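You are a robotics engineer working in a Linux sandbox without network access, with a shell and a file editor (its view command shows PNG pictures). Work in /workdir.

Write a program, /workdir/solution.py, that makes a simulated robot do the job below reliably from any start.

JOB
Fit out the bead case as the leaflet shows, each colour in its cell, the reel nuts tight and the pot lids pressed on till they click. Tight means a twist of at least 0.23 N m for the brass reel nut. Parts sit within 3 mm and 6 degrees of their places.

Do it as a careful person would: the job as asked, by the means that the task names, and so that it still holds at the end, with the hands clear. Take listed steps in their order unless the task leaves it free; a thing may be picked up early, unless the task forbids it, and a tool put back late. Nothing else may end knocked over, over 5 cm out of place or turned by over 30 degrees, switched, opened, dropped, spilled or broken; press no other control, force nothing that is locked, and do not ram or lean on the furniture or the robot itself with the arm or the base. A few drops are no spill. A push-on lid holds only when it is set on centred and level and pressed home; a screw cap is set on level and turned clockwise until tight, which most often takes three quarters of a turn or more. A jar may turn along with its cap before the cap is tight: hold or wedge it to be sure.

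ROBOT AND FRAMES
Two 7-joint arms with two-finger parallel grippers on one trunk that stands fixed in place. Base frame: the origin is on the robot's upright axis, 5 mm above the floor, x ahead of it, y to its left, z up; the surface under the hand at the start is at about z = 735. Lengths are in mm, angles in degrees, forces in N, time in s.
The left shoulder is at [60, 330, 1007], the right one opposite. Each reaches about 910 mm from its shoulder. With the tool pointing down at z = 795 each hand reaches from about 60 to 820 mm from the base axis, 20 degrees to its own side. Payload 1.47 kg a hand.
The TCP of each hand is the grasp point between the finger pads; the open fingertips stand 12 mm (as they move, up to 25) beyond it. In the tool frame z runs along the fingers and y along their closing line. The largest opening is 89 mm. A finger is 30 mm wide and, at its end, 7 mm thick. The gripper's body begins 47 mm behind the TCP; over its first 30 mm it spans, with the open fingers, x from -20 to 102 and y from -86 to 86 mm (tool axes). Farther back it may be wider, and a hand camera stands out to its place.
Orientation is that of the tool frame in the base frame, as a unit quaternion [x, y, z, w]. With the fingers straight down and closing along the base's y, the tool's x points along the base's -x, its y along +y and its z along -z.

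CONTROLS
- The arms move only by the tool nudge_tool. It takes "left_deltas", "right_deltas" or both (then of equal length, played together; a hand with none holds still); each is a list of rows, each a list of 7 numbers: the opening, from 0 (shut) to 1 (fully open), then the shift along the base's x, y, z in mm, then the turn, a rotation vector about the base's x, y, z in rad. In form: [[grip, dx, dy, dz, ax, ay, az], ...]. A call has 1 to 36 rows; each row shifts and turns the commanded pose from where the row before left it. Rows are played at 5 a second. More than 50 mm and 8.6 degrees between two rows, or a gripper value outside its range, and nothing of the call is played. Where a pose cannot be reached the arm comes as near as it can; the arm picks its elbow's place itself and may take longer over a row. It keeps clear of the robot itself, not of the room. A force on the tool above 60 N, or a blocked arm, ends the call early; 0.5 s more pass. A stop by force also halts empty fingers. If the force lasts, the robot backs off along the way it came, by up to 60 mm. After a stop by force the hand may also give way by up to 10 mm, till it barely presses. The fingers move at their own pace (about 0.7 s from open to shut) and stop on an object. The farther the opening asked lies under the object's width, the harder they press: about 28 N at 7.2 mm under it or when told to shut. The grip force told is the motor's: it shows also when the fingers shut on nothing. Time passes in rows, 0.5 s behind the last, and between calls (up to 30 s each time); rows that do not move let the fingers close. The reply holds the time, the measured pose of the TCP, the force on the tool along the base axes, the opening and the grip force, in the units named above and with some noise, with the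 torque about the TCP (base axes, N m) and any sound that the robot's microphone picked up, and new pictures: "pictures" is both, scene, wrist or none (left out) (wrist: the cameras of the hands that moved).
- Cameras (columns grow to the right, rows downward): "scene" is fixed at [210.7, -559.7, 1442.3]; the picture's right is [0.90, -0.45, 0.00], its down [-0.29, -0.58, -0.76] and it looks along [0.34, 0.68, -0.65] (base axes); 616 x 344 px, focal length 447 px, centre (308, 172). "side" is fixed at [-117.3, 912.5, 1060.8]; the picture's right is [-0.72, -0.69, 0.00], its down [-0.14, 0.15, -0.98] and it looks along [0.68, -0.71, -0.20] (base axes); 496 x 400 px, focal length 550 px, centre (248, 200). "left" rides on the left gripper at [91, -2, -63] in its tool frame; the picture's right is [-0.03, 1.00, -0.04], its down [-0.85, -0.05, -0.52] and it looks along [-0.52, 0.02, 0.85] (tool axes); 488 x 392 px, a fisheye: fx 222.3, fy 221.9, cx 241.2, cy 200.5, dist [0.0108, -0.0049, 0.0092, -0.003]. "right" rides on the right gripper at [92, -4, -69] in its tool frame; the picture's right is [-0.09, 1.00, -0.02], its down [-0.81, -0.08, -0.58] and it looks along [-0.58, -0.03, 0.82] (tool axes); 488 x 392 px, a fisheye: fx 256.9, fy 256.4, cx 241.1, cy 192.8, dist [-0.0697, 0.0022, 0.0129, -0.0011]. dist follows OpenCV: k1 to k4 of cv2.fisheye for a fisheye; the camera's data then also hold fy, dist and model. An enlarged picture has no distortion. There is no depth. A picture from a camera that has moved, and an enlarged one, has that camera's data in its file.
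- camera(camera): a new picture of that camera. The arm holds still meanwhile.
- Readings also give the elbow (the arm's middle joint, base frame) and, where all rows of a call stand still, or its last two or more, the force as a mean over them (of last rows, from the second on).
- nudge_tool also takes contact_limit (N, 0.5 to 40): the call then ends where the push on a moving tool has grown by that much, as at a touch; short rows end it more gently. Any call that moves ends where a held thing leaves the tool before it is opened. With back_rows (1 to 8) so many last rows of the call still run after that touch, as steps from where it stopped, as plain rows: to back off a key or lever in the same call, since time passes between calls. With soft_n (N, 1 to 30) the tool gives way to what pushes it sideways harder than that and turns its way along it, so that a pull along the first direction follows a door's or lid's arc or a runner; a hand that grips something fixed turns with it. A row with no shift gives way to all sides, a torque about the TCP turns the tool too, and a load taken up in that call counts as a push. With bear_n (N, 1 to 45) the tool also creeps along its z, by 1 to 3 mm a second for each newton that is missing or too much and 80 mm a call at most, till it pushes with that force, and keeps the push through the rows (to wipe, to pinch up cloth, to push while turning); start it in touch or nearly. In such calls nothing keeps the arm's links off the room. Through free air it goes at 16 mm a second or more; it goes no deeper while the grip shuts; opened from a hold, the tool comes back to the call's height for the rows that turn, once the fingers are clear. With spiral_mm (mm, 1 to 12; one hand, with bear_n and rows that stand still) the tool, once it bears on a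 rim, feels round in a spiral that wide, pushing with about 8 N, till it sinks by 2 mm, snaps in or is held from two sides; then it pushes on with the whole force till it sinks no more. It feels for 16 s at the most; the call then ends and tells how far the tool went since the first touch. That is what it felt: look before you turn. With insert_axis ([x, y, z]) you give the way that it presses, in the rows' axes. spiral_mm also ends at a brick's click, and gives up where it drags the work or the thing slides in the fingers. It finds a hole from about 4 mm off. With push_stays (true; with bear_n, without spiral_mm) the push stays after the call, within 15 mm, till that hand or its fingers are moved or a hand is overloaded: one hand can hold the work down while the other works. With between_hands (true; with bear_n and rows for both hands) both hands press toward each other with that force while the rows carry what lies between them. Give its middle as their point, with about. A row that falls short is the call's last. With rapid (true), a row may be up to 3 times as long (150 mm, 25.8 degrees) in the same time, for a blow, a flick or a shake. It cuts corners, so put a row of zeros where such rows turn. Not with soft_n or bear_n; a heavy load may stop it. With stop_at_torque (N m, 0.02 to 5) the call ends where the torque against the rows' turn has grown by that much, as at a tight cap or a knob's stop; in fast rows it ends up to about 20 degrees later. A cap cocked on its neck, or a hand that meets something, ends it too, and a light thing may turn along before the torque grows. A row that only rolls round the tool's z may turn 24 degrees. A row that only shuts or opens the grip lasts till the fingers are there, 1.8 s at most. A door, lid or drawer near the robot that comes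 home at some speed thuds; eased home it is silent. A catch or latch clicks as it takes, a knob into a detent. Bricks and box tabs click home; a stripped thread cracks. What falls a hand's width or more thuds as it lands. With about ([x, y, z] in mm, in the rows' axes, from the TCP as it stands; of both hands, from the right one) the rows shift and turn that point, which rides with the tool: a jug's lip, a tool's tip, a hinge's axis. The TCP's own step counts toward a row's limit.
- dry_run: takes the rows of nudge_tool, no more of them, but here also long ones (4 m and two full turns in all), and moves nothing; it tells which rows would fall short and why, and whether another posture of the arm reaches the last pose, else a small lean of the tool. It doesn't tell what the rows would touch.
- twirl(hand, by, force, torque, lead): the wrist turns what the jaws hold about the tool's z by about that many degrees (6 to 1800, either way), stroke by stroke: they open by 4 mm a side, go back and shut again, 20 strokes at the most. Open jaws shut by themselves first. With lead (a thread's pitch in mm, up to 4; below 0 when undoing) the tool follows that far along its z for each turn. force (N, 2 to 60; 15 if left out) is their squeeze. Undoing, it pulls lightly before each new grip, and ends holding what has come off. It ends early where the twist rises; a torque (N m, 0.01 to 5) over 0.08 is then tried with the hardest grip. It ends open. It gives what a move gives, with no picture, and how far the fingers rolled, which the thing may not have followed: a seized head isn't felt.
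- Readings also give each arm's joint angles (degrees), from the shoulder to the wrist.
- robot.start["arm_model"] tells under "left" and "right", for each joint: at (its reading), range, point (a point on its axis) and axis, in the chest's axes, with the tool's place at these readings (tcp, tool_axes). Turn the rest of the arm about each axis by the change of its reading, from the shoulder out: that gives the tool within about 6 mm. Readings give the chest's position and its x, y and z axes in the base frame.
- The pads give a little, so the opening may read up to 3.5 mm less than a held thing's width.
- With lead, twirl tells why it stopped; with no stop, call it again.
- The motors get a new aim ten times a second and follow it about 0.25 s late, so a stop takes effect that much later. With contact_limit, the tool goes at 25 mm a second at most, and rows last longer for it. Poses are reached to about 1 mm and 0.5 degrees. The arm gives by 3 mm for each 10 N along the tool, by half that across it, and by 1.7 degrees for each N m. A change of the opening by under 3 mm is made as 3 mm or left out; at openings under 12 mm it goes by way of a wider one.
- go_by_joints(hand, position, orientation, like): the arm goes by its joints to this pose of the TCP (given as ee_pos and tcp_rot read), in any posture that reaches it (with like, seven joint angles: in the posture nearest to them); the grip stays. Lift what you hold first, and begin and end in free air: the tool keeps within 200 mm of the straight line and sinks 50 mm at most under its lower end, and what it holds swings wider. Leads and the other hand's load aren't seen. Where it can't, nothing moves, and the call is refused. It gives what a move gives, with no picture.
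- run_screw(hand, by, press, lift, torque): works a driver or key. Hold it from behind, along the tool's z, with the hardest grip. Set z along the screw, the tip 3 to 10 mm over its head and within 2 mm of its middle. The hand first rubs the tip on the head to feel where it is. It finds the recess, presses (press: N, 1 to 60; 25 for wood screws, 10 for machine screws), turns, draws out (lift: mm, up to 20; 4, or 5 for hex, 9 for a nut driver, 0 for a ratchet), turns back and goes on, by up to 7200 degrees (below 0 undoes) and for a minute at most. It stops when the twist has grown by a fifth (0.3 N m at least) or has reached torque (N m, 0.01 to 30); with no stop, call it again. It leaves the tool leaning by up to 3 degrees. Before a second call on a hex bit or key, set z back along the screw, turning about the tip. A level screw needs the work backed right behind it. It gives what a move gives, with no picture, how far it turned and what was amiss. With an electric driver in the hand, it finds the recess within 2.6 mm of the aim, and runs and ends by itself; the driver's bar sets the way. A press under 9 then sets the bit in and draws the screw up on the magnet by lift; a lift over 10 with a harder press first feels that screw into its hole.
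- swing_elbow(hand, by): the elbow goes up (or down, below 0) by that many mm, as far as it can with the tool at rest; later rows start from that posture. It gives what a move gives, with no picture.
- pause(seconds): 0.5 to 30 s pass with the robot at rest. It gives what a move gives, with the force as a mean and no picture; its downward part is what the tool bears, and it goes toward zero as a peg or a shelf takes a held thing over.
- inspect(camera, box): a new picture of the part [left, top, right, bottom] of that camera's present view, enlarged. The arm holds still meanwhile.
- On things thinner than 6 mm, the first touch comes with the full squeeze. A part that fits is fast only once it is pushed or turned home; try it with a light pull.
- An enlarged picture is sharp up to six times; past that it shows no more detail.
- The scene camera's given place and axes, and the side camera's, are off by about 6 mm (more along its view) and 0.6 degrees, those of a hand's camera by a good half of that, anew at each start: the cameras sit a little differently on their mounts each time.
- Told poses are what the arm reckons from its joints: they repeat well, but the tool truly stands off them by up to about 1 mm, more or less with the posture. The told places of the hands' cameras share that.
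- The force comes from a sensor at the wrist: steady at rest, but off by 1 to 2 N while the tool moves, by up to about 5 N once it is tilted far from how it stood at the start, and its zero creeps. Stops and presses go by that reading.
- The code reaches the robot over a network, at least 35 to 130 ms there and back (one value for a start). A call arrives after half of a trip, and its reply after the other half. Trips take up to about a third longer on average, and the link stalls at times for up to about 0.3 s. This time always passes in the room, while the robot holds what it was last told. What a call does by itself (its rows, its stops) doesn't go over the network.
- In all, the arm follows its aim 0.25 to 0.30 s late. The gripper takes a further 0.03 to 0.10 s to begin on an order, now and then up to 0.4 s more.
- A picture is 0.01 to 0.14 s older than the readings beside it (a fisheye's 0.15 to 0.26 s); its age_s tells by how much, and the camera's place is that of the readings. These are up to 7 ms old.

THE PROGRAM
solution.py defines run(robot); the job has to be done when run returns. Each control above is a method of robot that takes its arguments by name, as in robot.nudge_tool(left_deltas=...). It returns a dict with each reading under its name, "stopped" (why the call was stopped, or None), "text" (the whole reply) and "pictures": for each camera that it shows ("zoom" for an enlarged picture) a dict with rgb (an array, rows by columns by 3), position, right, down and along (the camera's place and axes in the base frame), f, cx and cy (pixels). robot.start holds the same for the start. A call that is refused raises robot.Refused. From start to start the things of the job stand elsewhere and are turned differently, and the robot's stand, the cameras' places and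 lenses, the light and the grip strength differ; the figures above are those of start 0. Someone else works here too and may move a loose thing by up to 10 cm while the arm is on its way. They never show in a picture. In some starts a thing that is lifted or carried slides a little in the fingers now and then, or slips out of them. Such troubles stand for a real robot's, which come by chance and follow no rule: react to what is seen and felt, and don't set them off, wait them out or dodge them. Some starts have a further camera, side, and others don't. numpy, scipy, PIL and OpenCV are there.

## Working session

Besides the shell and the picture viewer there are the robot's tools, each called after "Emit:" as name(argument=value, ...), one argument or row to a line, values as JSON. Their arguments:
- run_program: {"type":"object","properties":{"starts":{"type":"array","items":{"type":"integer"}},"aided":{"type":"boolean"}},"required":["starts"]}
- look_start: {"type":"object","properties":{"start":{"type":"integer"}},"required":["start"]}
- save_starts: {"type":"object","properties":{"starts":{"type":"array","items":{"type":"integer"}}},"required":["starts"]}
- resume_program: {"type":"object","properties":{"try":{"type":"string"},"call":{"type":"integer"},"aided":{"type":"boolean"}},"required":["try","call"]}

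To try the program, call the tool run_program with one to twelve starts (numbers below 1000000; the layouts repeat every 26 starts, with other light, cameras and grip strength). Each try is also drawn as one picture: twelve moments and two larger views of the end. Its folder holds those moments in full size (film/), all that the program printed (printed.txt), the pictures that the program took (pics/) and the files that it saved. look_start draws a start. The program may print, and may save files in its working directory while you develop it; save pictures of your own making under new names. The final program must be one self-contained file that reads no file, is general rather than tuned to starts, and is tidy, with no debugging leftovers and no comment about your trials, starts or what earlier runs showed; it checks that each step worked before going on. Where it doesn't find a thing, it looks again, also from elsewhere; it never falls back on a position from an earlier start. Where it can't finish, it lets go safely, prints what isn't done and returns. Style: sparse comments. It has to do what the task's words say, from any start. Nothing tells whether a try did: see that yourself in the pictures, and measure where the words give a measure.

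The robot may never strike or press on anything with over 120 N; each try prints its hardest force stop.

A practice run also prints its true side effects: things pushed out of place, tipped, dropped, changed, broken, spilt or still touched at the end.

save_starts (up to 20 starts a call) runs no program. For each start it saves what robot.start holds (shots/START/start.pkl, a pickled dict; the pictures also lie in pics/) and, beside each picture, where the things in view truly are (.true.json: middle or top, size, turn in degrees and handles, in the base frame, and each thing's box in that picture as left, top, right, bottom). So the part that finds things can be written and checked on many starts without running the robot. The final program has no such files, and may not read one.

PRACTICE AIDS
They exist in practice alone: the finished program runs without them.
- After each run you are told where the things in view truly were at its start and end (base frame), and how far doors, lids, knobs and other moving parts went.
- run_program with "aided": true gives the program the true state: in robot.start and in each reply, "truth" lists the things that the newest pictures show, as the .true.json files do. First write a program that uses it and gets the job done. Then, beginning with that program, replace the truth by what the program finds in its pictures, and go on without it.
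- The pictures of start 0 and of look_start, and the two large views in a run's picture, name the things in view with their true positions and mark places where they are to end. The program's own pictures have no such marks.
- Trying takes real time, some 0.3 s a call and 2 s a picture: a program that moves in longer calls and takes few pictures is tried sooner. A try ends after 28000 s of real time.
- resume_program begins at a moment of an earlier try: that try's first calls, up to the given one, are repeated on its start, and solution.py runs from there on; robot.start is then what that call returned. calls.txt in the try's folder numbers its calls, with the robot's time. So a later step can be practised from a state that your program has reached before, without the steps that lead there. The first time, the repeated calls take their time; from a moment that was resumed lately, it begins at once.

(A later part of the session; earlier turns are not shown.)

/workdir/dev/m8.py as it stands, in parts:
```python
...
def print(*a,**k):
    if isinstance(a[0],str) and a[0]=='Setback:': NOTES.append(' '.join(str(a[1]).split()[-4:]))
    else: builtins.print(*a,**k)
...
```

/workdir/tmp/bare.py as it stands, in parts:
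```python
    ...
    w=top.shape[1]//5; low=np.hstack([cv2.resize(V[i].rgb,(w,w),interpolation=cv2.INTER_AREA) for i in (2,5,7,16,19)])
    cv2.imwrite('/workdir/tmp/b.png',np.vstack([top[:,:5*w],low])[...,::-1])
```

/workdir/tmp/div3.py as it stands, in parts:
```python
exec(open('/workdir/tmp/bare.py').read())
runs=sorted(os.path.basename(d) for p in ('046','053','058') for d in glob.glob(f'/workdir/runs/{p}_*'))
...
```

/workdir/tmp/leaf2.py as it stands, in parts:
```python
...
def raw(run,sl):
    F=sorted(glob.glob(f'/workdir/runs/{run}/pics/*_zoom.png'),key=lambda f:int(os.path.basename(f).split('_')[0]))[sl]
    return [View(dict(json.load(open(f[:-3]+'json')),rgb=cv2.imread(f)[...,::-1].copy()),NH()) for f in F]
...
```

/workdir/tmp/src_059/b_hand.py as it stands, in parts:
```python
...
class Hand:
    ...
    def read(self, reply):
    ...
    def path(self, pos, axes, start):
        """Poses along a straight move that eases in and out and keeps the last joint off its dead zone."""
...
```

Emit:
run_program(
  starts=[216,217,218,219,220,221,222,223,224,225,226,227],
)

```text
start 216: the program ran to its end; ended at 1671 s after 1161 calls; force stops 0; side effects: none; picture: runs/060_start216/film.png
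truly, at the start (base frame, mm): oak bead case middle [651.0, 4.0, 757.0], turned -89.0 degrees; long divider middle [777.0, -35.0, 750.0], turned -104.0 degrees; short divider middle [732.0, -181.0, 750.0], turned 173.0 degrees; short divider middle [728.0, -221.0, 750.0], turned 174.0 degrees; short divider middle [724.0, -261.0, 750.0], turned 174.0 degrees; blue bead pot middle [716.0, 383.0, 756.0], turned -59.0 degrees; orange bead pot middle [549.0, 95.0, 756.0], turned 91.0 degrees; yellow bead pot middle [628.0, 245.0, 756.0], turned -174.0 degrees; purple bead pot middle [840.0, -73.0, 756.0], turned 42.0 degrees; red bead pot middle [747.0, -381.0, 756.0], turned 14.0 degrees; green bead pot middle [511.0, 300.0, 756.0], turned 92.0 degrees; teal cord reel middle [704.0, 192.0, 747.0], turned 121.0 degrees; pink cord reel middle [547.0, -102.0, 747.0], turned -38.0 degrees; white pot lid middle [875.0, 155.0, 736.0], turned -147.0 degrees; white pot lid middle [734.0, 247.0, 736.0], turned -177.0 degrees; white pot lid middle [869.0, 406.0, 736.0], turned -31.0 degrees
truly, at the end (base frame, mm): oak bead case middle [650.0, 4.0, 757.0], turned -90.0 degrees; long divider middle [650.0, 4.0, 751.0], turned -90.0 degrees; short divider middle [650.0, 59.0, 751.0], turned -180.0 degrees; short divider middle [650.0, 4.0, 751.0], turned -180.0 degrees; short divider middle [651.0, -51.0, 751.0], turned -180.0 degrees; blue bead pot middle [677.0, 88.0, 763.0], turned -133.0 degrees; orange bead pot middle [678.0, 32.0, 763.0], turned 17.0 degrees; yellow bead pot middle [678.0, -24.0, 763.0], turned 127.0 degrees; purple bead pot middle [622.0, 86.0, 763.0], turned 133.0 degrees; red bead pot middle [622.0, 31.0, 763.0], turned 59.0 degrees; green bead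 pot middle [623.0, -23.0, 763.0], turned 138.0 degrees; teal cord reel middle [623.0, -80.0, 753.0], turned 106.0 degrees; pink cord reel middle [678.0, -79.0, 753.0], turned -37.0 degrees; white pot lid middle [677.0, 88.0, 786.0], turned -175.0 degrees; white pot lid middle [678.0, 32.0, 786.0], turned 138.0 degrees; white pot lid middle [622.0, 31.0, 786.0], turned -46.0 degrees
The bead case is fitted out.

start 217: the program ran to its end; ended at 1637 s after 1120 calls; force stops 0; side effects: none; picture: runs/060_start217/film.png
truly, at the start (base frame, mm): oak bead case middle [523.0, -18.0, 771.0], turned -101.0 degrees; long divider middle [670.0, -46.0, 763.0], turned -80.0 degrees; short divider middle [623.0, -214.0, 763.0], turned -154.0 degrees; short divider middle [642.0, -254.0, 763.0], turned -154.0 degrees; short divider middle [662.0, -294.0, 763.0], turned -154.0 degrees; green bead pot middle [520.0, -264.0, 771.0], turned 80.0 degrees; red bead pot middle [484.0, 171.0, 771.0], turned -2.0 degrees; yellow bead pot middle [428.0, 54.0, 771.0], turned -171.0 degrees; purple bead pot middle [489.0, 295.0, 771.0], turned -5.0 degrees; orange bead pot middle [705.0, 395.0, 771.0], turned -126.0 degrees; blue bead pot middle [711.0, 174.0, 771.0], turned -105.0 degrees; teal cord reel middle [643.0, 252.0, 760.0], turned -29.0 degrees; pink cord reel middle [753.0, 303.0, 760.0], turned 19.0 degrees; white pot lid middle [463.0, -215.0, 748.0], turned 48.0 degrees; white pot lid middle [432.0, -305.0, 748.0], turned 20.0 degrees; white pot lid middle [383.0, 131.0, 748.0], turned 139.0 degrees
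truly, at the end (base frame, mm): oak bead case middle [524.0, -19.0, 771.0], turned -102.0 degrees; long divider middle [524.0, -19.0, 765.0], turned -102.0 degrees; short divider middle [536.0, 40.0, 765.0], turned 168.0 degrees; short divider middle [524.0, -20.0, 765.0], turned 168.0 degrees; short divider middle [511.0, -79.0, 765.0], turned 168.0 degrees; green bead pot middle [572.0, 65.0, 778.0], turned 98.0 degrees; red bead pot middle [560.0, 5.0, 778.0], turned 1.0 degrees; yellow bead pot middle [547.0, -55.0, 778.0], turned -93.0 degrees; purple bead pot middle [512.0, 77.0, 778.0], turned -62.0 degrees; orange bead pot middle [499.0, 18.0, 778.0], turned 179.0 degrees; blue bead pot middle [487.0, -44.0, 778.0], turned -102.0 degrees; teal cord reel middle [475.0, -103.0, 767.0], turned -116.0 degrees; pink cord reel middle [535.0, -115.0, 767.0], turned -27.0 degrees; white pot lid middle [547.0, -55.0, 804.0], turned 52.0 degrees; white pot lid middle [487.0, -44.0, 804.0], turned 53.0 degrees; white pot lid middle [560.0, 5.0, 804.0], turned 142.0 degrees
Setback: the pot has slipped out of the fingers
The bead case is fitted out.

start 218: the program ran to its end; ended at 1873 s after 1347 calls; force stops 0; side effects: none; picture: runs/060_start218/film.png
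truly, at the start (base frame, mm): oak bead case middle [602.0, 157.0, 767.0], turned -96.0 degrees; long divider middle [727.0, 201.0, 759.0], turned -82.0 degrees; short divider middle [706.0, -35.0, 759.0], turned 152.0 degrees; short divider middle [687.0, -71.0, 759.0], turned 152.0 degrees; short divider middle [667.0, -107.0, 759.0], turned 152.0 degrees; green bead pot middle [478.0, 47.0, 766.0], turned -40.0 degrees; red bead pot middle [868.0, -91.0, 766.0], turned -138.0 degrees; yellow bead pot middle [549.0, 439.0, 766.0], turned -70.0 degrees; orange bead pot middle [806.0, 267.0, 766.0], turned -142.0 degrees; blue bead pot middle [587.0, 547.0, 766.0], turned -87.0 degrees; purple bead pot middle [742.0, 406.0, 766.0], turned 107.0 degrees; teal cord reel middle [450.0, 353.0, 756.0], turned 20.0 degrees; pink cord reel middle [537.0, 325.0, 756.0], turned -19.0 degrees; white pot lid middle [456.0, 232.0, 745.0], turned -27.0 degrees; white pot lid middle [724.0, 541.0, 745.0], turned -143.0 degrees; white pot lid middle [388.0, 424.0, 745.0], turned -100.0 degrees
truly, at the end (base frame, mm): oak bead case middle [600.0, 157.0, 767.0], turned -97.0 degrees; long divider middle [600.0, 157.0, 761.0], turned -97.0 degrees; short divider middle [606.0, 213.0, 761.0], turned 173.0 degrees; short divider middle [599.0, 157.0, 761.0], turned 173.0 degrees; short divider middle [593.0, 101.0, 761.0], turned 173.0 degrees; green bead pot middle [638.0, 237.0, 773.0], turned -92.0 degrees; red bead pot middle [630.0, 181.0, 773.0], turned -160.0 degrees; yellow bead pot middle [624.0, 125.0, 773.0], turned -152.0 degrees; orange bead pot middle [582.0, 244.0, 773.0], turned 165.0 degrees; blue bead pot middle [575.0, 189.0, 773.0], turned -63.0 degrees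; purple bead pot middle [568.0, 132.0, 773.0], turned 145.0 degrees; teal cord reel middle [562.0, 77.0, 763.0], turned -4.0 degrees; pink cord reel middle [618.0, 70.0, 763.0], turned 4.0 degrees; white pot lid middle [630.0, 181.0, 797.0], turned -64.0 degrees; white pot lid middle [582.0, 244.0, 797.0], turned -120.0 degrees; white pot lid middle [575.0, 189.0, 797.0], turned -167.0 degrees
Setback: the nut has slipped out of the fingers
Setback: the nut has slipped out of the fingers
Setback: the lid has slipped out of the fingers
The bead case is fitted out.

start 219: the program ran to its end; ended at 1176 s after 597 calls; force stops 0; side effects: none; picture: runs/060_start219/film.png
truly, at the start (base frame, mm): oak bead case middle [527.0, 81.0, 776.0], turned -99.0 degrees; long divider middle [683.0, 107.0, 769.0], turned -69.0 degrees; short divider middle [690.0, -71.0, 769.0], turned -173.0 degrees; short divider middle [695.0, -111.0, 769.0], turned -173.0 degrees; short divider middle [700.0, -151.0, 769.0], turned -173.0 degrees; green bead pot middle [625.0, 365.0, 776.0], turned -155.0 degrees; red bead pot middle [521.0, 329.0, 776.0], turned -162.0 degrees; yellow bead pot middle [724.0, -225.0, 776.0], turned -18.0 degrees; orange bead pot middle [477.0, 405.0, 776.0], turned 5.0 degrees; blue bead pot middle [661.0, 310.0, 776.0], turned -72.0 degrees; purple bead pot middle [502.0, -179.0, 776.0], turned 88.0 degrees; teal cord reel middle [342.0, 426.0, 766.0], turned -99.0 degrees; pink cord reel middle [402.0, 264.0, 766.0], turned -154.0 degrees; white pot lid middle [680.0, 499.0, 755.0], turned -14.0 degrees; white pot lid middle [393.0, 30.0, 755.0], turned -179.0 degrees; white pot lid middle [414.0, 360.0, 755.0], turned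 -108.0 degrees
truly, at the end (base frame, mm): oak bead case middle [527.0, 81.0, 776.0], turned -99.0 degrees; long divider middle [730.0, 172.0, 752.0], turned -69.0 degrees; short divider middle [690.0, -71.0, 769.0], turned -173.0 degrees; short divider middle [695.0, -111.0, 769.0], turned -173.0 degrees; short divider middle [700.0, -151.0, 769.0], turned -173.0 degrees; green bead pot middle [625.0, 365.0, 776.0], turned -155.0 degrees; red bead pot middle [521.0, 329.0, 776.0], turned -162.0 degrees; yellow bead pot middle [724.0, -225.0, 776.0], turned -18.0 degrees; orange bead pot middle [477.0, 405.0, 776.0], turned 5.0 degrees; blue bead pot middle [661.0, 310.0, 776.0], turned -72.0 degrees; purple bead pot middle [502.0, -179.0, 776.0], turned 88.0 degrees; teal cord reel middle [342.0, 426.0, 766.0], turned -99.0 degrees; pink cord reel middle [402.0, 264.0, 766.0], turned -154.0 degrees; white pot lid middle [680.0, 499.0, 755.0], turned -14.0 degrees; white pot lid middle [393.0, 30.0, 755.0], turned -179.0 degrees; white pot lid middle [414.0, 360.0, 755.0], turned -108.0 degrees
Setback: the long divider has slipped out of the fingers
Setback: the fingers have missed the long divider
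Setback: the fingers have missed the long divider
Setback: the fingers do not get at the long divider
Setback: the fingers do not get at the long divider
Setback: the fingers do not get at the long divider
Setback: the fingers do not get at the long divider
Setback: the fingers do not get at the long divider
Setback: the fingers do not get at the long divider
Setback: the fingers do not get at the long divider
Not done: long divider, short divider 1, short divider 2, short divider 3, reel in back cell 4, reel in front cell 4, nut in back cell 4, nut in front cell 4, pot in back cell 3, pot in back cell 2, pot in back cell 1, pot in front cell 3, pot in front cell 2, pot in front cell 1, lid in back cell 3, lid in back cell 2, lid in back cell 1, lid in front cell 3, lid in front cell 2, lid in front cell 1

start 220: the program ran to its end; ended at 1742 s after 1289 calls; force stops 0; side effects: none; picture: runs/060_start220/film.png
truly, at the start (base frame, mm): oak bead case middle [518.0, -133.0, 777.0], turned -112.0 degrees; long divider middle [655.0, -154.0, 769.0], turned -102.0 degrees; short divider middle [605.0, -311.0, 769.0], turned 174.0 degrees; short divider middle [600.0, -356.0, 769.0], turned 174.0 degrees; short divider middle [595.0, -402.0, 769.0], turned 174.0 degrees; blue bead pot middle [708.0, 183.0, 777.0], turned -129.0 degrees; orange bead pot middle [523.0, -501.0, 777.0], turned 170.0 degrees; yellow bead pot middle [623.0, 59.0, 777.0], turned 5.0 degrees; purple bead pot middle [530.0, 249.0, 777.0], turned 37.0 degrees; red bead pot middle [344.0, -310.0, 777.0], turned 39.0 degrees; green bead pot middle [449.0, 79.0, 777.0], turned 11.0 degrees; teal cord reel middle [801.0, 131.0, 766.0], turned -72.0 degrees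; pink cord reel middle [780.0, 50.0, 766.0], turned 172.0 degrees; white pot lid middle [441.0, 273.0, 753.0], turned -6.0 degrees; white pot lid middle [530.0, 163.0, 753.0], turned 4.0 degrees; white pot lid middle [377.0, -103.0, 753.0], turned 68.0 degrees
truly, at the end (base frame, mm): oak bead case middle [516.0, -132.0, 777.0], turned -113.0 degrees; long divider middle [516.0, -132.0, 771.0], turned -113.0 degrees; short divider middle [540.0, -74.0, 771.0], turned 158.0 degrees; short divider middle [516.0, -132.0, 771.0], turned 158.0 degrees; short divider middle [493.0, -190.0, 771.0], turned 157.0 degrees; blue bead pot middle [581.0, -57.0, 784.0], turned 179.0 degrees; orange bead pot middle [556.0, -114.0, 784.0], turned -152.0 degrees; yellow bead pot middle [533.0, -173.0, 784.0], turned -3.0 degrees; purple bead pot middle [524.0, -33.0, 784.0], turned -16.0 degrees; red bead pot middle [499.0, -90.0, 784.0], turned 60.0 degrees; green bead pot middle [475.0, -149.0, 784.0], turned -30.0 degrees; teal cord reel middle [452.0, -207.0, 773.0], turned -128.0 degrees; pink cord reel middle [509.0, -232.0, 773.0], turned 146.0 degrees; white pot lid middle [499.0, -90.0, 811.0], turned -58.0 degrees; white pot lid middle [581.0, -57.0, 811.0], turned -18.0 degrees; white pot lid middle [533.0, -173.0, 811.0], turned 46.0 degrees
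Setback: the long divider has shifted in the fingers
Setback: the long divider has shifted in the fingers
Setback: the reel is not where it was
Setback: the lid has slipped out of the fingers
The bead case is fitted out.

start 221: the program ran to its end; ended at 1642 s after 1148 calls; force stops 0; side effects: none; picture: runs/060_start221/film.png
truly, at the start (base frame, mm): oak bead case middle [613.0, 130.0, 764.0], turned 100.0 degrees; long divider middle [756.0, 119.0, 752.0], turned -95.0 degrees; short divider middle [743.0, -111.0, 757.0], turned -175.0 degrees; short divider middle [747.0, -151.0, 757.0], turned -175.0 degrees; short divider middle [750.0, -191.0, 757.0], turned -175.0 degrees; orange bead pot middle [604.0, -132.0, 764.0], turned 20.0 degrees; purple bead pot middle [895.0, 362.0, 764.0], turned -61.0 degrees; yellow bead pot middle [534.0, 292.0, 764.0], turned 141.0 degrees; red bead pot middle [477.0, 278.0, 764.0], turned 26.0 degrees; green bead pot middle [794.0, 390.0, 764.0], turned 98.0 degrees; blue bead pot middle [523.0, 43.0, 764.0], turned -67.0 degrees; teal cord reel middle [735.0, 405.0, 754.0], turned 179.0 degrees; pink cord reel middle [543.0, -170.0, 754.0], turned -14.0 degrees; white pot lid middle [807.0, 462.0, 743.0], turned -80.0 degrees; white pot lid middle [620.0, 354.0, 743.0], turned -118.0 degrees; white pot lid middle [520.0, 449.0, 743.0], turned 103.0 degrees
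truly, at the end (base frame, mm): oak bead case middle [612.0, 129.0, 764.0], turned 100.0 degrees; long divider middle [612.0, 129.0, 759.0], turned -80.0 degrees; short divider middle [622.0, 74.0, 759.0], turned -170.0 degrees; short divider middle [612.0, 129.0, 759.0], turned -170.0 degrees; short divider middle [602.0, 184.0, 759.0], turned -169.0 degrees; orange bead pot middle [600.0, 41.0, 770.0], turned 91.0 degrees; purple bead pot middle [589.0, 97.0, 770.0], turned -96.0 degrees; yellow bead pot middle [580.0, 152.0, 770.0], turned 77.0 degrees; red bead pot middle [654.0, 51.0, 770.0], turned -8.0 degrees; green bead pot middle [644.0, 106.0, 770.0], turned 64.0 degrees; blue bead pot middle [633.0, 160.0, 770.0], turned -102.0 degrees; teal cord reel middle [625.0, 216.0, 761.0], turned 174.0 degrees; pink cord reel middle [569.0, 207.0, 761.0], turned -35.0 degrees; white pot lid middle [654.0, 51.0, 794.0], turned -114.0 degrees; white pot lid middle [580.0, 152.0, 794.0], turned -63.0 degrees; white pot lid middle [633.0, 160.0, 794.0], turned 53.0 degrees
Setback: the long divider has shifted in the fingers
The bead case is fitted out.

start 222: the program ran to its end; ended at 1517 s after 1159 calls; force stops 0; side effects: none; picture: runs/060_start222/film.png
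truly, at the start (base frame, mm): oak bead case middle [508.0, 83.0, 775.0], turned 83.0 degrees; long divider middle [673.0, 138.0, 767.0], turned -81.0 degrees; short divider middle [669.0, -79.0, 767.0], turned -166.0 degrees; short divider middle [680.0, -121.0, 767.0], turned -166.0 degrees; short divider middle [690.0, -164.0, 767.0], turned -166.0 degrees; purple bead pot middle [554.0, 420.0, 775.0], turned 86.0 degrees; green bead pot middle [462.0, 520.0, 775.0], turned 97.0 degrees; yellow bead pot middle [736.0, 201.0, 775.0], turned -99.0 degrees; orange bead pot middle [440.0, 263.0, 775.0], turned -12.0 degrees; red bead pot middle [443.0, -245.0, 775.0], turned 132.0 degrees; blue bead pot middle [761.0, -32.0, 775.0], turned -81.0 degrees; teal cord reel middle [718.0, 456.0, 764.0], turned 178.0 degrees; pink cord reel middle [642.0, 383.0, 764.0], turned 121.0 degrees; white pot lid middle [525.0, -107.0, 752.0], turned -134.0 degrees; white pot lid middle [394.0, 352.0, 752.0], turned -63.0 degrees; white pot lid middle [463.0, 355.0, 752.0], turned 123.0 degrees
truly, at the end (base frame, mm): oak bead case middle [506.0, 84.0, 775.0], turned 83.0 degrees; long divider middle [506.0, 84.0, 769.0], turned -96.0 degrees; short divider middle [499.0, 24.0, 769.0], turned 173.0 degrees; short divider middle [506.0, 84.0, 769.0], turned 173.0 degrees; short divider middle [513.0, 144.0, 769.0], turned 173.0 degrees; purple bead pot middle [466.0, -3.0, 782.0], turned -10.0 degrees; green bead pot middle [474.0, 57.0, 782.0], turned -14.0 degrees; yellow bead pot middle [480.0, 116.0, 782.0], turned -88.0 degrees; orange bead pot middle [525.0, -10.0, 782.0], turned -19.0 degrees; red bead pot middle [531.0, 49.0, 782.0], turned 155.0 degrees; blue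 bead pot middle [540.0, 111.0, 782.0], turned -73.0 degrees; teal cord reel middle [548.0, 170.0, 771.0], turned 143.0 degrees; pink cord reel middle [487.0, 178.0, 771.0], turned 99.0 degrees; white pot lid middle [474.0, 57.0, 807.0], turned -111.0 degrees; white pot lid middle [531.0, 49.0, 807.0], turned -22.0 degrees; white pot lid middle [540.0, 111.0, 807.0], turned 42.0 degrees
Setback: the reel is not where it was
The bead case is fitted out.

start 223: the program ran to its end; ended at 1592 s after 1174 calls; force stops 0; side effects: none; picture: runs/060_start223/film.png
truly, at the start (base frame, mm): oak bead case middle [504.0, 6.0, 773.0], turned -84.0 degrees; long divider middle [710.0, 6.0, 760.0], turned -127.0 degrees; short divider middle [528.0, -225.0, 765.0], turned -152.0 degrees; short divider middle [548.0, -263.0, 765.0], turned -152.0 degrees; short divider middle [567.0, -301.0, 765.0], turned -152.0 degrees; orange bead pot middle [468.0, 261.0, 772.0], turned -19.0 degrees; purple bead pot middle [560.0, 285.0, 772.0], turned -97.0 degrees; yellow bead pot middle [734.0, 199.0, 772.0], turned -31.0 degrees; red bead pot middle [655.0, -340.0, 772.0], turned 124.0 degrees; green bead pot middle [477.0, 350.0, 772.0], turned -162.0 degrees; blue bead pot middle [519.0, 196.0, 772.0], turned -143.0 degrees; teal cord reel middle [374.0, -118.0, 762.0], turned -141.0 degrees; pink cord reel middle [557.0, 379.0, 762.0], turned 56.0 degrees; white pot lid middle [649.0, 363.0, 750.0], turned 7.0 degrees; white pot lid middle [649.0, 274.0, 750.0], turned 91.0 degrees; white pot lid middle [425.0, 432.0, 750.0], turned -117.0 degrees
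truly, at the end (base frame, mm): oak bead case middle [505.0, 6.0, 773.0], turned -84.0 degrees; long divider middle [505.0, 6.0, 767.0], turned -84.0 degrees; short divider middle [499.0, 65.0, 767.0], turned -174.0 degrees; short divider middle [505.0, 6.0, 767.0], turned -174.0 degrees; short divider middle [511.0, -53.0, 767.0], turned -174.0 degrees; orange bead pot middle [524.0, 99.0, 779.0], turned -73.0 degrees; purple bead pot middle [531.0, 38.0, 779.0], turned -167.0 degrees; yellow bead pot middle [537.0, -20.0, 779.0], turned -41.0 degrees; red bead pot middle [466.0, 91.0, 779.0], turned 175.0 degrees; green bead pot middle [472.0, 33.0, 779.0], turned 158.0 degrees; blue bead pot middle [478.0, -26.0, 779.0], turned -164.0 degrees; teal cord reel middle [485.0, -85.0, 769.0], turned -118.0 degrees; pink cord reel middle [543.0, -80.0, 769.0], turned 30.0 degrees; white pot lid middle [524.0, 99.0, 805.0], turned -28.0 degrees; white pot lid middle [531.0, 38.0, 805.0], turned 61.0 degrees; white pot lid middle [466.0, 91.0, 805.0], turned -156.0 degrees
Setback: the long divider has slipped out of the fingers
The bead case is fitted out.

start 224: the program ran to its end; ended at 1713 s after 1198 calls; force stops 0; side effects: none; picture: runs/060_start224/film.png
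truly, at the start (base frame, mm): oak bead case middle [599.0, -5.0, 778.0], turned -83.0 degrees; long divider middle [730.0, -64.0, 770.0], turned -96.0 degrees; short divider middle [669.0, -244.0, 770.0], turned 177.0 degrees; short divider middle [686.0, -288.0, 770.0], turned 177.0 degrees; short divider middle [669.0, -331.0, 770.0], turned 177.0 degrees; green bead pot middle [759.0, 135.0, 777.0], turned -96.0 degrees; red bead pot middle [675.0, 245.0, 777.0], turned 123.0 degrees; yellow bead pot middle [501.0, -135.0, 777.0], turned 158.0 degrees; orange bead pot middle [801.0, 6.0, 777.0], turned 33.0 degrees; blue bead pot middle [461.0, 175.0, 777.0], turned -136.0 degrees; purple bead pot middle [601.0, 407.0, 777.0], turned -45.0 degrees; teal cord reel middle [428.0, -144.0, 767.0], turned -120.0 degrees; pink cord reel middle [856.0, 267.0, 767.0], turned 8.0 degrees; white pot lid middle [522.0, 380.0, 755.0], turned 55.0 degrees; white pot lid middle [563.0, 285.0, 755.0], turned -14.0 degrees; white pot lid middle [484.0, 295.0, 755.0], turned 59.0 degrees
truly, at the end (base frame, mm): oak bead case middle [599.0, -6.0, 778.0], turned -83.0 degrees; long divider middle [599.0, -6.0, 772.0], turned -83.0 degrees; short divider middle [591.0, 53.0, 772.0], turned -173.0 degrees; short divider middle [599.0, -6.0, 772.0], turned -173.0 degrees; short divider middle [607.0, -66.0, 772.0], turned -173.0 degrees; green bead pot middle [617.0, 87.0, 785.0], turned -163.0 degrees; red bead pot middle [625.0, 28.0, 785.0], turned 85.0 degrees; yellow bead pot middle [633.0, -32.0, 785.0], turned -149.0 degrees; orange bead pot middle [558.0, 79.0, 785.0], turned 25.0 degrees; blue bead pot middle [566.0, 20.0, 785.0], turned -160.0 degrees; purple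 bead pot middle [573.0, -40.0, 785.0], turned -98.0 degrees; teal cord reel middle [581.0, -99.0, 774.0], turned -97.0 degrees; pink cord reel middle [640.0, -92.0, 774.0], turned -14.0 degrees; white pot lid middle [566.0, 20.0, 810.0], turned 17.0 degrees; white pot lid middle [625.0, 28.0, 810.0], turned -51.0 degrees; white pot lid middle [617.0, 87.0, 810.0], turned 21.0 degrees
Setback: the pot is not where it was
The bead case is fitted out.

start 225: the program ran to its end; ended at 1826 s after 1221 calls; force stops 0; side effects: none; picture: runs/060_start225/film.png
truly, at the start (base frame, mm): oak bead case middle [602.0, -44.0, 759.0], turned -110.0 degrees; long divider middle [762.0, -71.0, 747.0], turned -95.0 degrees; short divider middle [671.0, -279.0, 752.0], turned 175.0 degrees; short divider middle [667.0, -321.0, 752.0], turned 175.0 degrees; short divider middle [663.0, -363.0, 752.0], turned 175.0 degrees; green bead pot middle [499.0, 7.0, 759.0], turned -94.0 degrees; red bead pot middle [449.0, -200.0, 759.0], turned -177.0 degrees; yellow bead pot middle [615.0, 177.0, 759.0], turned 7.0 degrees; orange bead pot middle [705.0, 317.0, 759.0], turned 109.0 degrees; blue bead pot middle [811.0, 222.0, 759.0], turned -15.0 degrees; purple bead pot middle [561.0, -256.0, 759.0], turned -96.0 degrees; teal cord reel middle [625.0, 334.0, 749.0], turned 37.0 degrees; pink cord reel middle [743.0, 200.0, 749.0], turned 11.0 degrees; white pot lid middle [750.0, -242.0, 737.0], turned -41.0 degrees; white pot lid middle [888.0, 204.0, 737.0], turned -22.0 degrees; white pot lid middle [636.0, 257.0, 737.0], turned 165.0 degrees
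truly, at the end (base frame, mm): oak bead case middle [604.0, -41.0, 759.0], turned -110.0 degrees; long divider middle [604.0, -41.0, 754.0], turned -110.0 degrees; short divider middle [624.0, 14.0, 754.0], turned 160.0 degrees; short divider middle [604.0, -41.0, 754.0], turned 160.0 degrees; short divider middle [585.0, -95.0, 754.0], turned 160.0 degrees; green bead pot middle [660.0, 30.0, 766.0], turned -144.0 degrees; red bead pot middle [642.0, -23.0, 766.0], turned 163.0 degrees; yellow bead pot middle [622.0, -78.0, 766.0], turned -73.0 degrees; orange bead pot middle [606.0, 51.0, 766.0], turned 44.0 degrees; blue bead pot middle [587.0, -4.0, 766.0], turned -59.0 degrees; purple bead pot middle [566.0, -59.0, 766.0], turned -86.0 degrees; teal cord reel middle [548.0, -113.0, 755.0], turned -10.0 degrees; pink cord reel middle [603.0, -132.0, 755.0], turned 35.0 degrees; white pot lid middle [642.0, -23.0, 790.0], turned -61.0 degrees; white pot lid middle [606.0, 51.0, 790.0], turned -85.0 degrees; white pot lid middle [660.0, 30.0, 790.0], turned -169.0 degrees
Setback: the pot is not where it was
The bead case is fitted out.

start 226: the program ran to its end; ended at 1467 s after 1048 calls; force stops 0; side effects: none; picture: runs/060_start226/film.png
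truly, at the start (base frame, mm): oak bead case middle [553.0, 218.0, 767.0], turned -86.0 degrees; long divider middle [699.0, 304.0, 759.0], turned -111.0 degrees; short divider middle [638.0, 36.0, 759.0], turned 172.0 degrees; short divider middle [632.0, -8.0, 759.0], turned 172.0 degrees; short divider middle [626.0, -52.0, 759.0], turned 172.0 degrees; orange bead pot middle [532.0, 418.0, 766.0], turned 29.0 degrees; green bead pot middle [358.0, 364.0, 766.0], turned -157.0 degrees; yellow bead pot middle [461.0, -104.0, 766.0], turned 5.0 degrees; blue bead pot middle [439.0, 580.0, 766.0], turned -85.0 degrees; purple bead pot middle [522.0, 593.0, 766.0], turned -135.0 degrees; red bead pot middle [418.0, 376.0, 766.0], turned -46.0 degrees; pink cord reel middle [459.0, 5.0, 756.0], turned 120.0 degrees; teal cord reel middle [511.0, 505.0, 756.0], turned -163.0 degrees; white pot lid middle [320.0, 555.0, 744.0], turned -15.0 degrees; white pot lid middle [802.0, 491.0, 744.0], turned -132.0 degrees; white pot lid middle [683.0, 132.0, 744.0], turned -142.0 degrees
truly, at the end (base frame, mm): oak bead case middle [554.0, 218.0, 767.0], turned -86.0 degrees; long divider middle [554.0, 218.0, 761.0], turned 95.0 degrees; short divider middle [549.0, 279.0, 761.0], turned -175.0 degrees; short divider middle [554.0, 217.0, 761.0], turned -176.0 degrees; short divider middle [559.0, 157.0, 761.0], turned -176.0 degrees; orange bead pot middle [576.0, 313.0, 774.0], turned -27.0 degrees; green bead pot middle [581.0, 251.0, 774.0], turned 148.0 degrees; yellow bead pot middle [586.0, 190.0, 774.0], turned 10.0 degrees; blue bead pot middle [515.0, 306.0, 774.0], turned -65.0 degrees; purple bead pot middle [520.0, 246.0, 774.0], turned -117.0 degrees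; red bead pot middle [526.0, 186.0, 774.0], turned 5.0 degrees; pink cord reel middle [530.0, 124.0, 763.0], turned 126.0 degrees; teal cord reel middle [591.0, 129.0, 763.0], turned 110.0 degrees; white pot lid middle [520.0, 246.0, 800.0], turned -86.0 degrees; white pot lid middle [515.0, 306.0, 800.0], turned -97.0 degrees; white pot lid middle [586.0, 190.0, 800.0], turned 177.0 degrees
The bead case is fitted out.

start 227: the program ran to its end; ended at 1551 s after 1125 calls; force stops 0; side effects: none; picture: runs/060_start227/film.png
truly, at the start (base frame, mm): oak bead case middle [516.0, 203.0, 765.0], turned -78.0 degrees; long divider middle [630.0, 210.0, 757.0], turned -81.0 degrees; short divider middle [618.0, 66.0, 752.0], turned -175.0 degrees; short divider middle [612.0, -4.0, 757.0], turned 1.0 degrees; short divider middle [612.0, -48.0, 757.0], turned -180.0 degrees; red bead pot middle [782.0, -88.0, 765.0], turned 162.0 degrees; purple bead pot middle [366.0, 219.0, 765.0], turned -69.0 degrees; yellow bead pot middle [656.0, 365.0, 765.0], turned 45.0 degrees; orange bead pot middle [417.0, 424.0, 765.0], turned -82.0 degrees; green bead pot middle [584.0, 436.0, 765.0], turned -77.0 degrees; blue bead pot middle [596.0, 576.0, 765.0], turned -55.0 degrees; teal cord reel middle [396.0, -112.0, 754.0], turned 48.0 degrees; pink cord reel middle [647.0, 518.0, 754.0], turned 8.0 degrees; white pot lid middle [304.0, 513.0, 742.0], turned -135.0 degrees; white pot lid middle [326.0, 434.0, 742.0], turned -33.0 degrees; white pot lid middle [320.0, 344.0, 742.0], turned -56.0 degrees
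truly, at the end (base frame, mm): oak bead case middle [516.0, 201.0, 765.0], turned -78.0 degrees; long divider middle [516.0, 201.0, 759.0], turned -79.0 degrees; short divider middle [503.0, 261.0, 759.0], turned -168.0 degrees; short divider middle [516.0, 201.0, 759.0], turned 12.0 degrees; short divider middle [528.0, 141.0, 759.0], turned -168.0 degrees; red bead pot middle [528.0, 296.0, 772.0], turned 113.0 degrees; purple bead pot middle [539.0, 238.0, 772.0], turned -119.0 degrees; yellow bead pot middle [551.0, 178.0, 772.0], turned 57.0 degrees; orange bead pot middle [468.0, 285.0, 772.0], turned -131.0 degrees; green bead pot middle [480.0, 224.0, 772.0], turned -126.0 degrees; blue bead pot middle [492.0, 165.0, 772.0], turned -118.0 degrees; teal cord reel middle [505.0, 106.0, 761.0], turned 103.0 degrees; pink cord reel middle [564.0, 117.0, 761.0], turned -12.0 degrees; white pot lid middle [480.0, 224.0, 798.0], turned 162.0 degrees; white pot lid middle [528.0, 296.0, 798.0], turned -127.0 degrees; white pot lid middle [539.0, 238.0, 798.0], turned 0.0 degrees
Setback: the pot is not where it was
The bead case is fitted out.
```

```bash
cd /workdir && ls runs/060_start219/film runs/060_start219/pics | tail -30 | tr '\n' ' '; echo; grep -n "" runs/060_start219/calls.txt | sed -n '1,3p' | cut -c1-250; wc -l runs/060_start219/calls.txt; cat src/b_hand.py
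```

```text
618_zoom.json 618_zoom.png 619_zoom.json 619_zoom.png 621_zoom.json 621_zoom.png 622_zoom.json 622_zoom.png 624_zoom.json 624_zoom.png 625_zoom.json 625_zoom.png 627_zoom.json 627_zoom.png 628_zoom.json 628_zoom.png 630_zoom.json 630_zoom.png 631_zoom.json 631_zoom.png 633_zoom.json 633_zoom.png 634_zoom.json 634_zoom.png 638_zoom.json 638_zoom.png 640_zoom.json 640_zoom.png 642_zoom.json 642_zoom.png 
1:1 6.8 s nudge_tool
2:2 8.4 s go_by_joints
3:3 15.2 s nudge_tool
597 runs/060_start219/calls.txt


STILL = np.zeros(3), np.zeros(3)
STRETCH = 20


class Hand:
    OPEN = 89.
    JOINT_STIFFNESS = np.array([1500, 1500, 1000, 1000, 1000, 800, 800]) * 1e3

    def __init__(self, robot, name):
        self.robot, self.name = robot, name
        self.side = 1 if name == 'left' else -1
        self.model, self.lens = robot.start['arm_model'][name], robot.start['pictures'][name]
        self.shoulder = np.add(robot.start['chest position'], self.model['point'][0])
        self.mount, self.offsets, self.tint = np.zeros(6), np.zeros(6), None
        self.load, self.load_width, self.hold, self.origin, self.parked = None, 0, None, [], False
        self.tare, self.snapped = np.zeros(6), False
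        self.read(robot.start)
        self.aim, self.jaw = (self.pos, self.axes), self.opening
        self.lens_pos = (self.lens['position'] - self.pos) @ self.axes
        self.lens_axes = np.array([self.lens[k] for k in ('right', 'down', 'along')]) @ self.axes

    def read(self, reply):
        def get(key):
            return np.array(reply[f'{self.name}_{key}'], float)
        self.force = get('mean force' if f'{self.name}_mean force' in reply else 'ft_force') - self.tare[:3]
        self.torque, self.opening, self.joints = get('wrist_torque') - self.tare[3:], float(get('opening')), get('joint angles')
        self.pos, self.axes = truly(get('ee_pos'), Rotation.from_quat(get('tcp_rot')).as_matrix(), self.linkage(), self.offsets)
        self.stopped = reply.get('stopped') or ''
        self.snapped |= any('heard' in line and 'snap' in line for line in reply.get('text', '').splitlines())
        if self.load and ('left the tool' in self.stopped or self.opening < self.load_width - 2.5):
            part, self.load, self.aim = self.load, None, (self.pos, self.axes)
            raise Lost(f'the {part.kind} has slipped out of the fingers')

    def play(self, steps, **options):
        """Plays rows of (shift, turn in degrees) with the jaws as last set; False if they were stopped."""
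        self.parked = False
        for i in range(0, len(steps), 36):
            rows = [[float(v) for v in (np.clip(self.jaw / self.OPEN, 0, 1), *shift, *np.radians(turn))]
                    for shift, turn in steps[i:i + 36]]
            self.read(self.robot.nudge_tool(**{f'{self.name}_deltas': rows}, **options))
            if self.stopped:
                self.aim = self.pos, self.axes
                return False
            for shift, turn in steps[i:i + 36]:
                self.aim = self.aim[0] + shift, spin(turn) @ self.aim[1]
        return True

    def rest(self, rows=2):
        self.play([STILL] * rows)

    def jaws(self, opening):
        self.jaw = opening
        self.rest(1)

    def lean(self):
        """How far the tool leans while its load stands upright."""
        return attitude(self.hold[1].T)[1]

    def twist(self, pos, heading):
        return wrap(heading - bearing(pos - self.shoulder))

    def slack(self, pos, axes):
        """How much farther out than this pose the arm reaches with ease; at a stretch it reaches STRETCH more."""
        wrist = (pos - self.shoulder) @ axes - [0, 0, 247]
        return 622 - np.hypot(wrist[2], norm(wrist[:2]) - 76)

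    def within_reach(self, pos, axes):
        outward = flat(pos - 247 * axes[:, 2] - self.shoulder)
        return pos + min(self.slack(pos, axes), 0) * outward / norm(outward), axes

    def linkage(self):
        """A point on each joint's axis, and that axis, as the arm now stands."""
        points, axes = np.array([self.model['point'], self.model['axis']], float)
        for i, angle in enumerate(self.joints - self.model['at']):
            turn = spin(angle * axes[i])
            points[i:], axes[i:] = points[i] + (points[i:] - points[i]) @ turn.T, axes[i:] @ turn.T
        return np.array([points - points[0] + self.shoulder, axes])

    def give(self):
        """How far the tool gives, along each base axis, for each newton that pushes it up."""
        points, axes = self.linkage()
        levers = np.cross(axes, self.pos - points)
        return levers[:, 2] / self.JOINT_STIFFNESS @ levers + 0.3 * UP

    def path(self, pos, axes, start):
        """Poses along a straight move that eases in and out and keeps the last joint off its dead zone."""
        pos0, axes0 = start
        sweep = self.twist(pos, attitude(axes)[0]) - self.twist(pos0, attitude(axes0)[0])
        sweep += wrap(bearing(pos - self.shoulder) - bearing(pos0 - self.shoulder))
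        tilt = turn_between(axes0, rz(-sweep) @ axes)
        rows = max(norm(pos - pos0) / 42, np.hypot(sweep, norm(tilt)) / 8.3)
        shares = np.cumsum([0.5] + [1.] * int(rows) + [0.5, 0.2] if rows > 0.1 else [1])
        return [(pos0 + t * (pos - pos0), rz(t * sweep) @ spin(t * tilt) @ axes0) for t in shares / shares[-1]]

    def go(self, pos, axes, via=()):
        """Moves through free air and makes sure that the tool has arrived."""
        pos = np.array(pos, float)
        for _ in range(3):
            poses = [self.aim]
            for pose in [*via, (pos, axes)]:
                poses += self.path(*pose, poses[-1])
            if not self.play([(b[0] - a[0], turn_between(a[1], b[1])) for a, b in zip(poses, poses[1:])] + [STILL] * 2):
                raise Trouble(f'the {self.name} hand was stopped on its way')
            via, miss, skew = (), self.pos - pos, turn_between(axes, self.axes)
            if norm(miss) < 2.5 and norm(skew) < 1.2:
                self.aim = pos + 0.3 * miss, spin(0.3 * skew) @ axes
                self.tare, self.force = self.tare + [*self.force, *0.3 * self.torque], 0 * UP
                return
            self.rest()
            self.aim = self.pos, self.axes
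        raise Trouble(f'the {self.name} hand does not reach its aim')

    def shift(self, by, pace, **options):
        """A straight move at pace mm a row; False if it was stopped."""
        count = int(norm(by) / pace) + 1
        return self.play([(by / count, STILL[1])] * count, **options)

    def feel(self, pos, pace=2, limit=2.5):
        """Creeps to pos; False if it met something, that is, if it was stopped twice at one spot."""
        stops = [np.full(3, np.inf)]
        while not self.shift(pos - self.aim[0], pace, contact_limit=limit):
            stops.append(self.pos)
            if norm(stops[-1] - stops[-2]) < 1 or len(stops) > 5:
                return False
        return True

    def ease(self, pos, axes):
        """Sinks the last bit to a pose in small steps, steering out what the joints' friction leaves of an error."""
        for count in range(7):
            miss, skew = pos - self.pos, turn_between(self.axes, axes)
            if count > 1 and norm(miss[:2]) < 0.25 and abs(skew[2]) < 0.2 and norm(skew) < 0.5:
                break
            self.play([(0.8 * flat(miss) + np.clip(miss[2] / 3, -2, 0) * UP, 0.6 * skew)])

    def enter(self, z, offsets):
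        """Sinks to the height z step by step; while the load is held up, if only by one end, it tries the offsets."""
        self.rest()
        free, spots, foot = self.torque, list(self.aim[0] + offsets), self.axes[2] @ self.hold[0] / 1000 * UP
        while self.pos[2] > z and self.aim[0][2] > z - 5 and spots:
            held_up = self.force[2] > 2 or norm(flat(self.torque - free - np.cross(foot, self.force))) > 0.13
            self.play([(flat(spots.pop(0) - self.aim[0]) if held_up else -0.7 * UP, STILL[1])])
        return self.pos[2] <= z

    def lower(self, z, force):
        """Sinks to the height z, giving way sideways; False if that force doesn't get the tool there."""
        for _ in range(25):
            if self.pos[2] < z + 0.6 or self.force[2] > force:
                break
            if self.stopped or self.force[2] > 1.2:
                down = 4 * self.give() if self.force[2] > 1.2 else 1.5 * UP
                self.play([(np.clip(0.3 * flat(self.force), -0.7, 0.7) - down, STILL[1])])
            else:
                self.shift((z - self.pos[2]) * UP, 2, contact_limit=2.5)
        return self.pos[2] < z + 0.6

    def roll(self, angle, pace, rise=0, **options):
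        count = int(abs(angle) / pace) + 1
        return self.play([(rise / count * UP, -angle / count * self.aim[1][:, 2])] * count, **options)

    def bear(self, force):
        """From a touch, presses straight down till the force is reached or something snaps home."""
        give, start, loaded, snapped = self.give(), self.pos, 0, self.snapped
        self.rest()
        while self.force[2] < force and start[2] - self.pos[2] < 20 and loaded < 2 * force + 30 and self.snapped == snapped:
            step = float(np.clip(force + 1 - self.force[2], 2, 6))
            sideways = np.clip(flat(0.7 * (start - self.pos) + 0.2 * self.force), -1, 1)
            if not self.play([(sideways - step * give, STILL[1])]):
                break
            loaded += step

    def keep_pressing(self):
        """Keeps up the present downward push while the other hand works."""
        force = float(np.clip(self.force[2] + self.tare[2], 8, 20))
        self.play([STILL] * 3, bear_n=force, insert_axis=[0, 0, -1], push_stays=True)

    def let_up(self):
        for _ in range(3):
            if self.force[2] > 1:
                self.play([(self.force[2] / 2 * self.give(), STILL[1])] * 2)

    def point(self, direction):
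        """Turns the tool on the spot, the shortest way, till the fingers point in that direction."""
        axis = np.cross(self.aim[1][:, 2], direction)
        angle = np.degrees(np.arctan2(norm(axis), self.aim[1][:, 2] @ direction))
        count = int(angle / 6) + 1
        self.play([(STILL[0], angle / count * axis / (norm(axis) + 1e-9))] * count + [STILL] * 2)

    def park(self):
        """Goes out of the way and, by the joints, into an easy posture."""
        pos, axes = np.array([330., 560. * self.side, 1030.]), tool(40 * self.side)
        if self.pos[2] < 1050:
            with suppress(Trouble):
                self.go(pos + 40 * UP, axes)
        try:
            self.read(self.robot.go_by_joints(hand=self.name, position=pos.tolist(), like=[-40., -20., 0., 135., 0., 65., 0.],
                                              orientation=Rotation.from_matrix(axes).as_quat().tolist()))
        except self.robot.Refused:
            self.go(pos, axes)
        self.aim, self.parked = (self.pos, self.axes), True

    def look(self, points):
        """An enlarged picture from this hand's camera that takes in the points."""
        lens = self.lens
        v = ((points - self.pos) @ self.axes - self.lens_pos) @ self.lens_axes.T
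        off_axis = norm(v[:, :2], axis=1) + 1e-9
        angle = np.minimum(np.arctan2(off_axis, v[:, 2]), 1.2)
        radius = angle * np.polyval([*lens['dist'][::-1], 1], angle ** 2)
        size = np.array(lens['rgb'].shape[1::-1])
        pixels = np.clip([lens['cx'], lens['cy']] + v[:, :2] * (radius / off_axis)[:, None] * [lens['f'], lens['fy']], 0, size)
        half = np.clip(np.ptp(pixels, axis=0).max() / 2, 25, size.min() / 2)
        middle = np.clip((pixels.min(0) + pixels.max(0)) / 2, half, size - half)
        box = np.round([*(middle - half), *(middle + half)]).astype(int).tolist()
        return View(self.robot.inspect(camera=self.name, box=box)['pictures']['zoom'], self)
```

View /workdir/runs/060_start219/film.png

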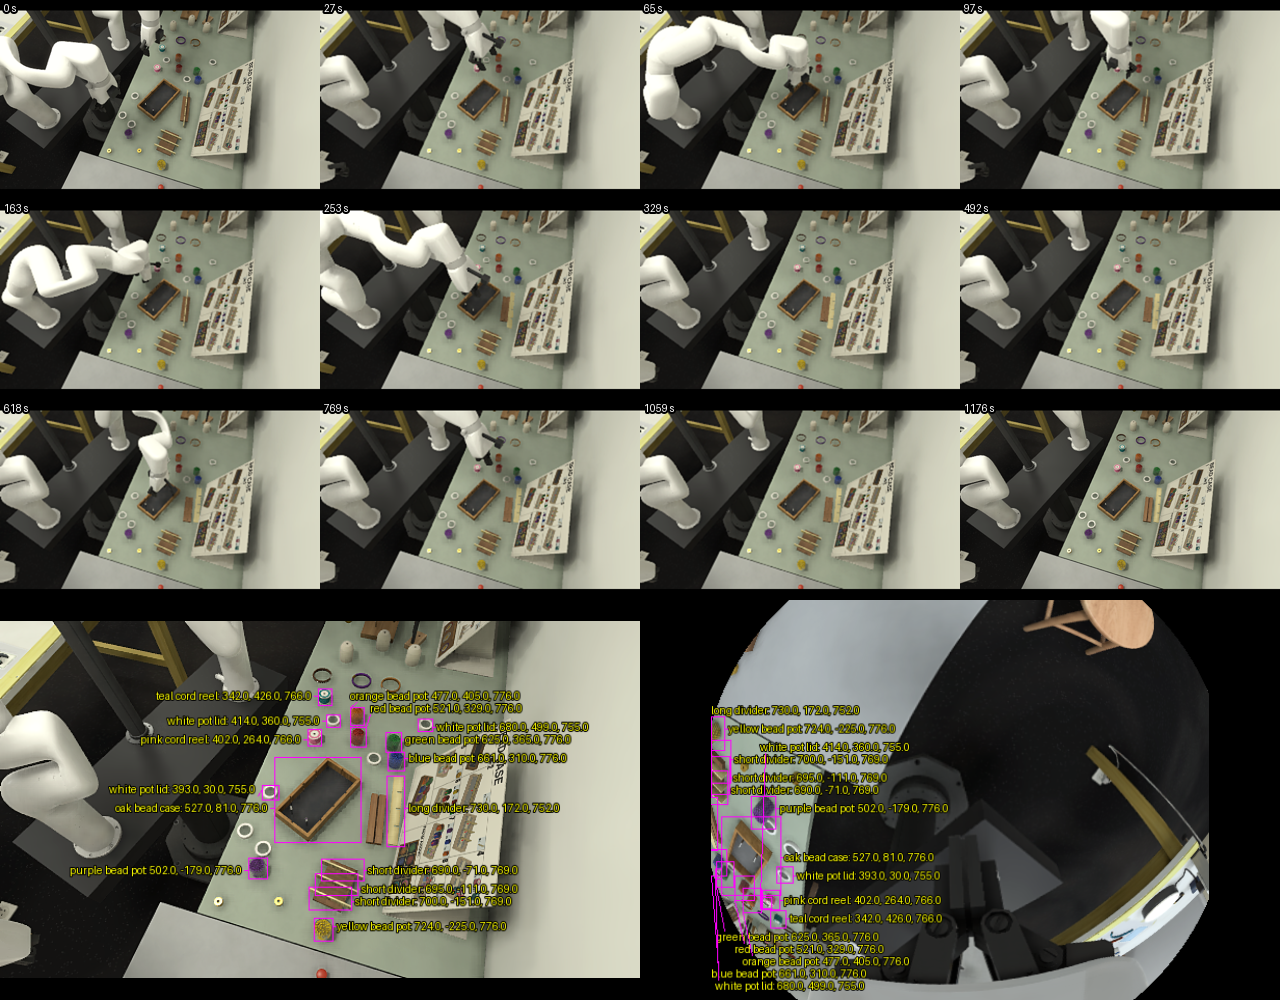

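```bash
cd /workdir && cat > tmp/s219.py <<'E'
exec(open('/workdir/tmp/bare.py').read())
run='060_start219'
F=sorted(glob.glob(f'/workdir/runs/{run}/pics/*_zoom.png'),key=lambda f:int(os.path.basename(f).split('_')[0]))
V=raw(run,slice(None)); low=[i for i,v in enumerate(V) if v.pos[2]<1050 and i>35]
print(len(V),[(i,int(os.path.basename(F[i]).split('_')[0])) for i in low])
ims=[]
for i in low[:30]:
    im=cv2.resize(V[i].rgb,(210,210),interpolation=cv2.INTER_AREA).astype(np.uint8); cv2.putText(im,str(i),(2,14),0,0.5,(255,0,0),2); ims.append(im)
while len(ims)%6: ims.append(0*ims[0])
cv2.imwrite('/workdir/tmp/b.png',np.vstack([np.hstack(ims[i:i+6]) for i in range(0,len(ims),6)])[...,::-1])
E
python tmp/s219.py
```

```text
285 [(36, 104), (37, 106), (62, 167), (63, 170), (64, 172), (65, 174), (66, 176), (91, 235), (92, 237), (93, 240), (94, 242), (95, 244), (120, 304), (121, 307), (122, 309), (147, 362), (148, 364), (149, 366), (174, 416), (175, 419), (176, 421), (201, 472), (202, 474), (203, 476), (228, 528), (229, 530), (230, 533), (255, 584), (256, 586), (257, 588), (282, 638), (283, 640), (284, 642)]
```

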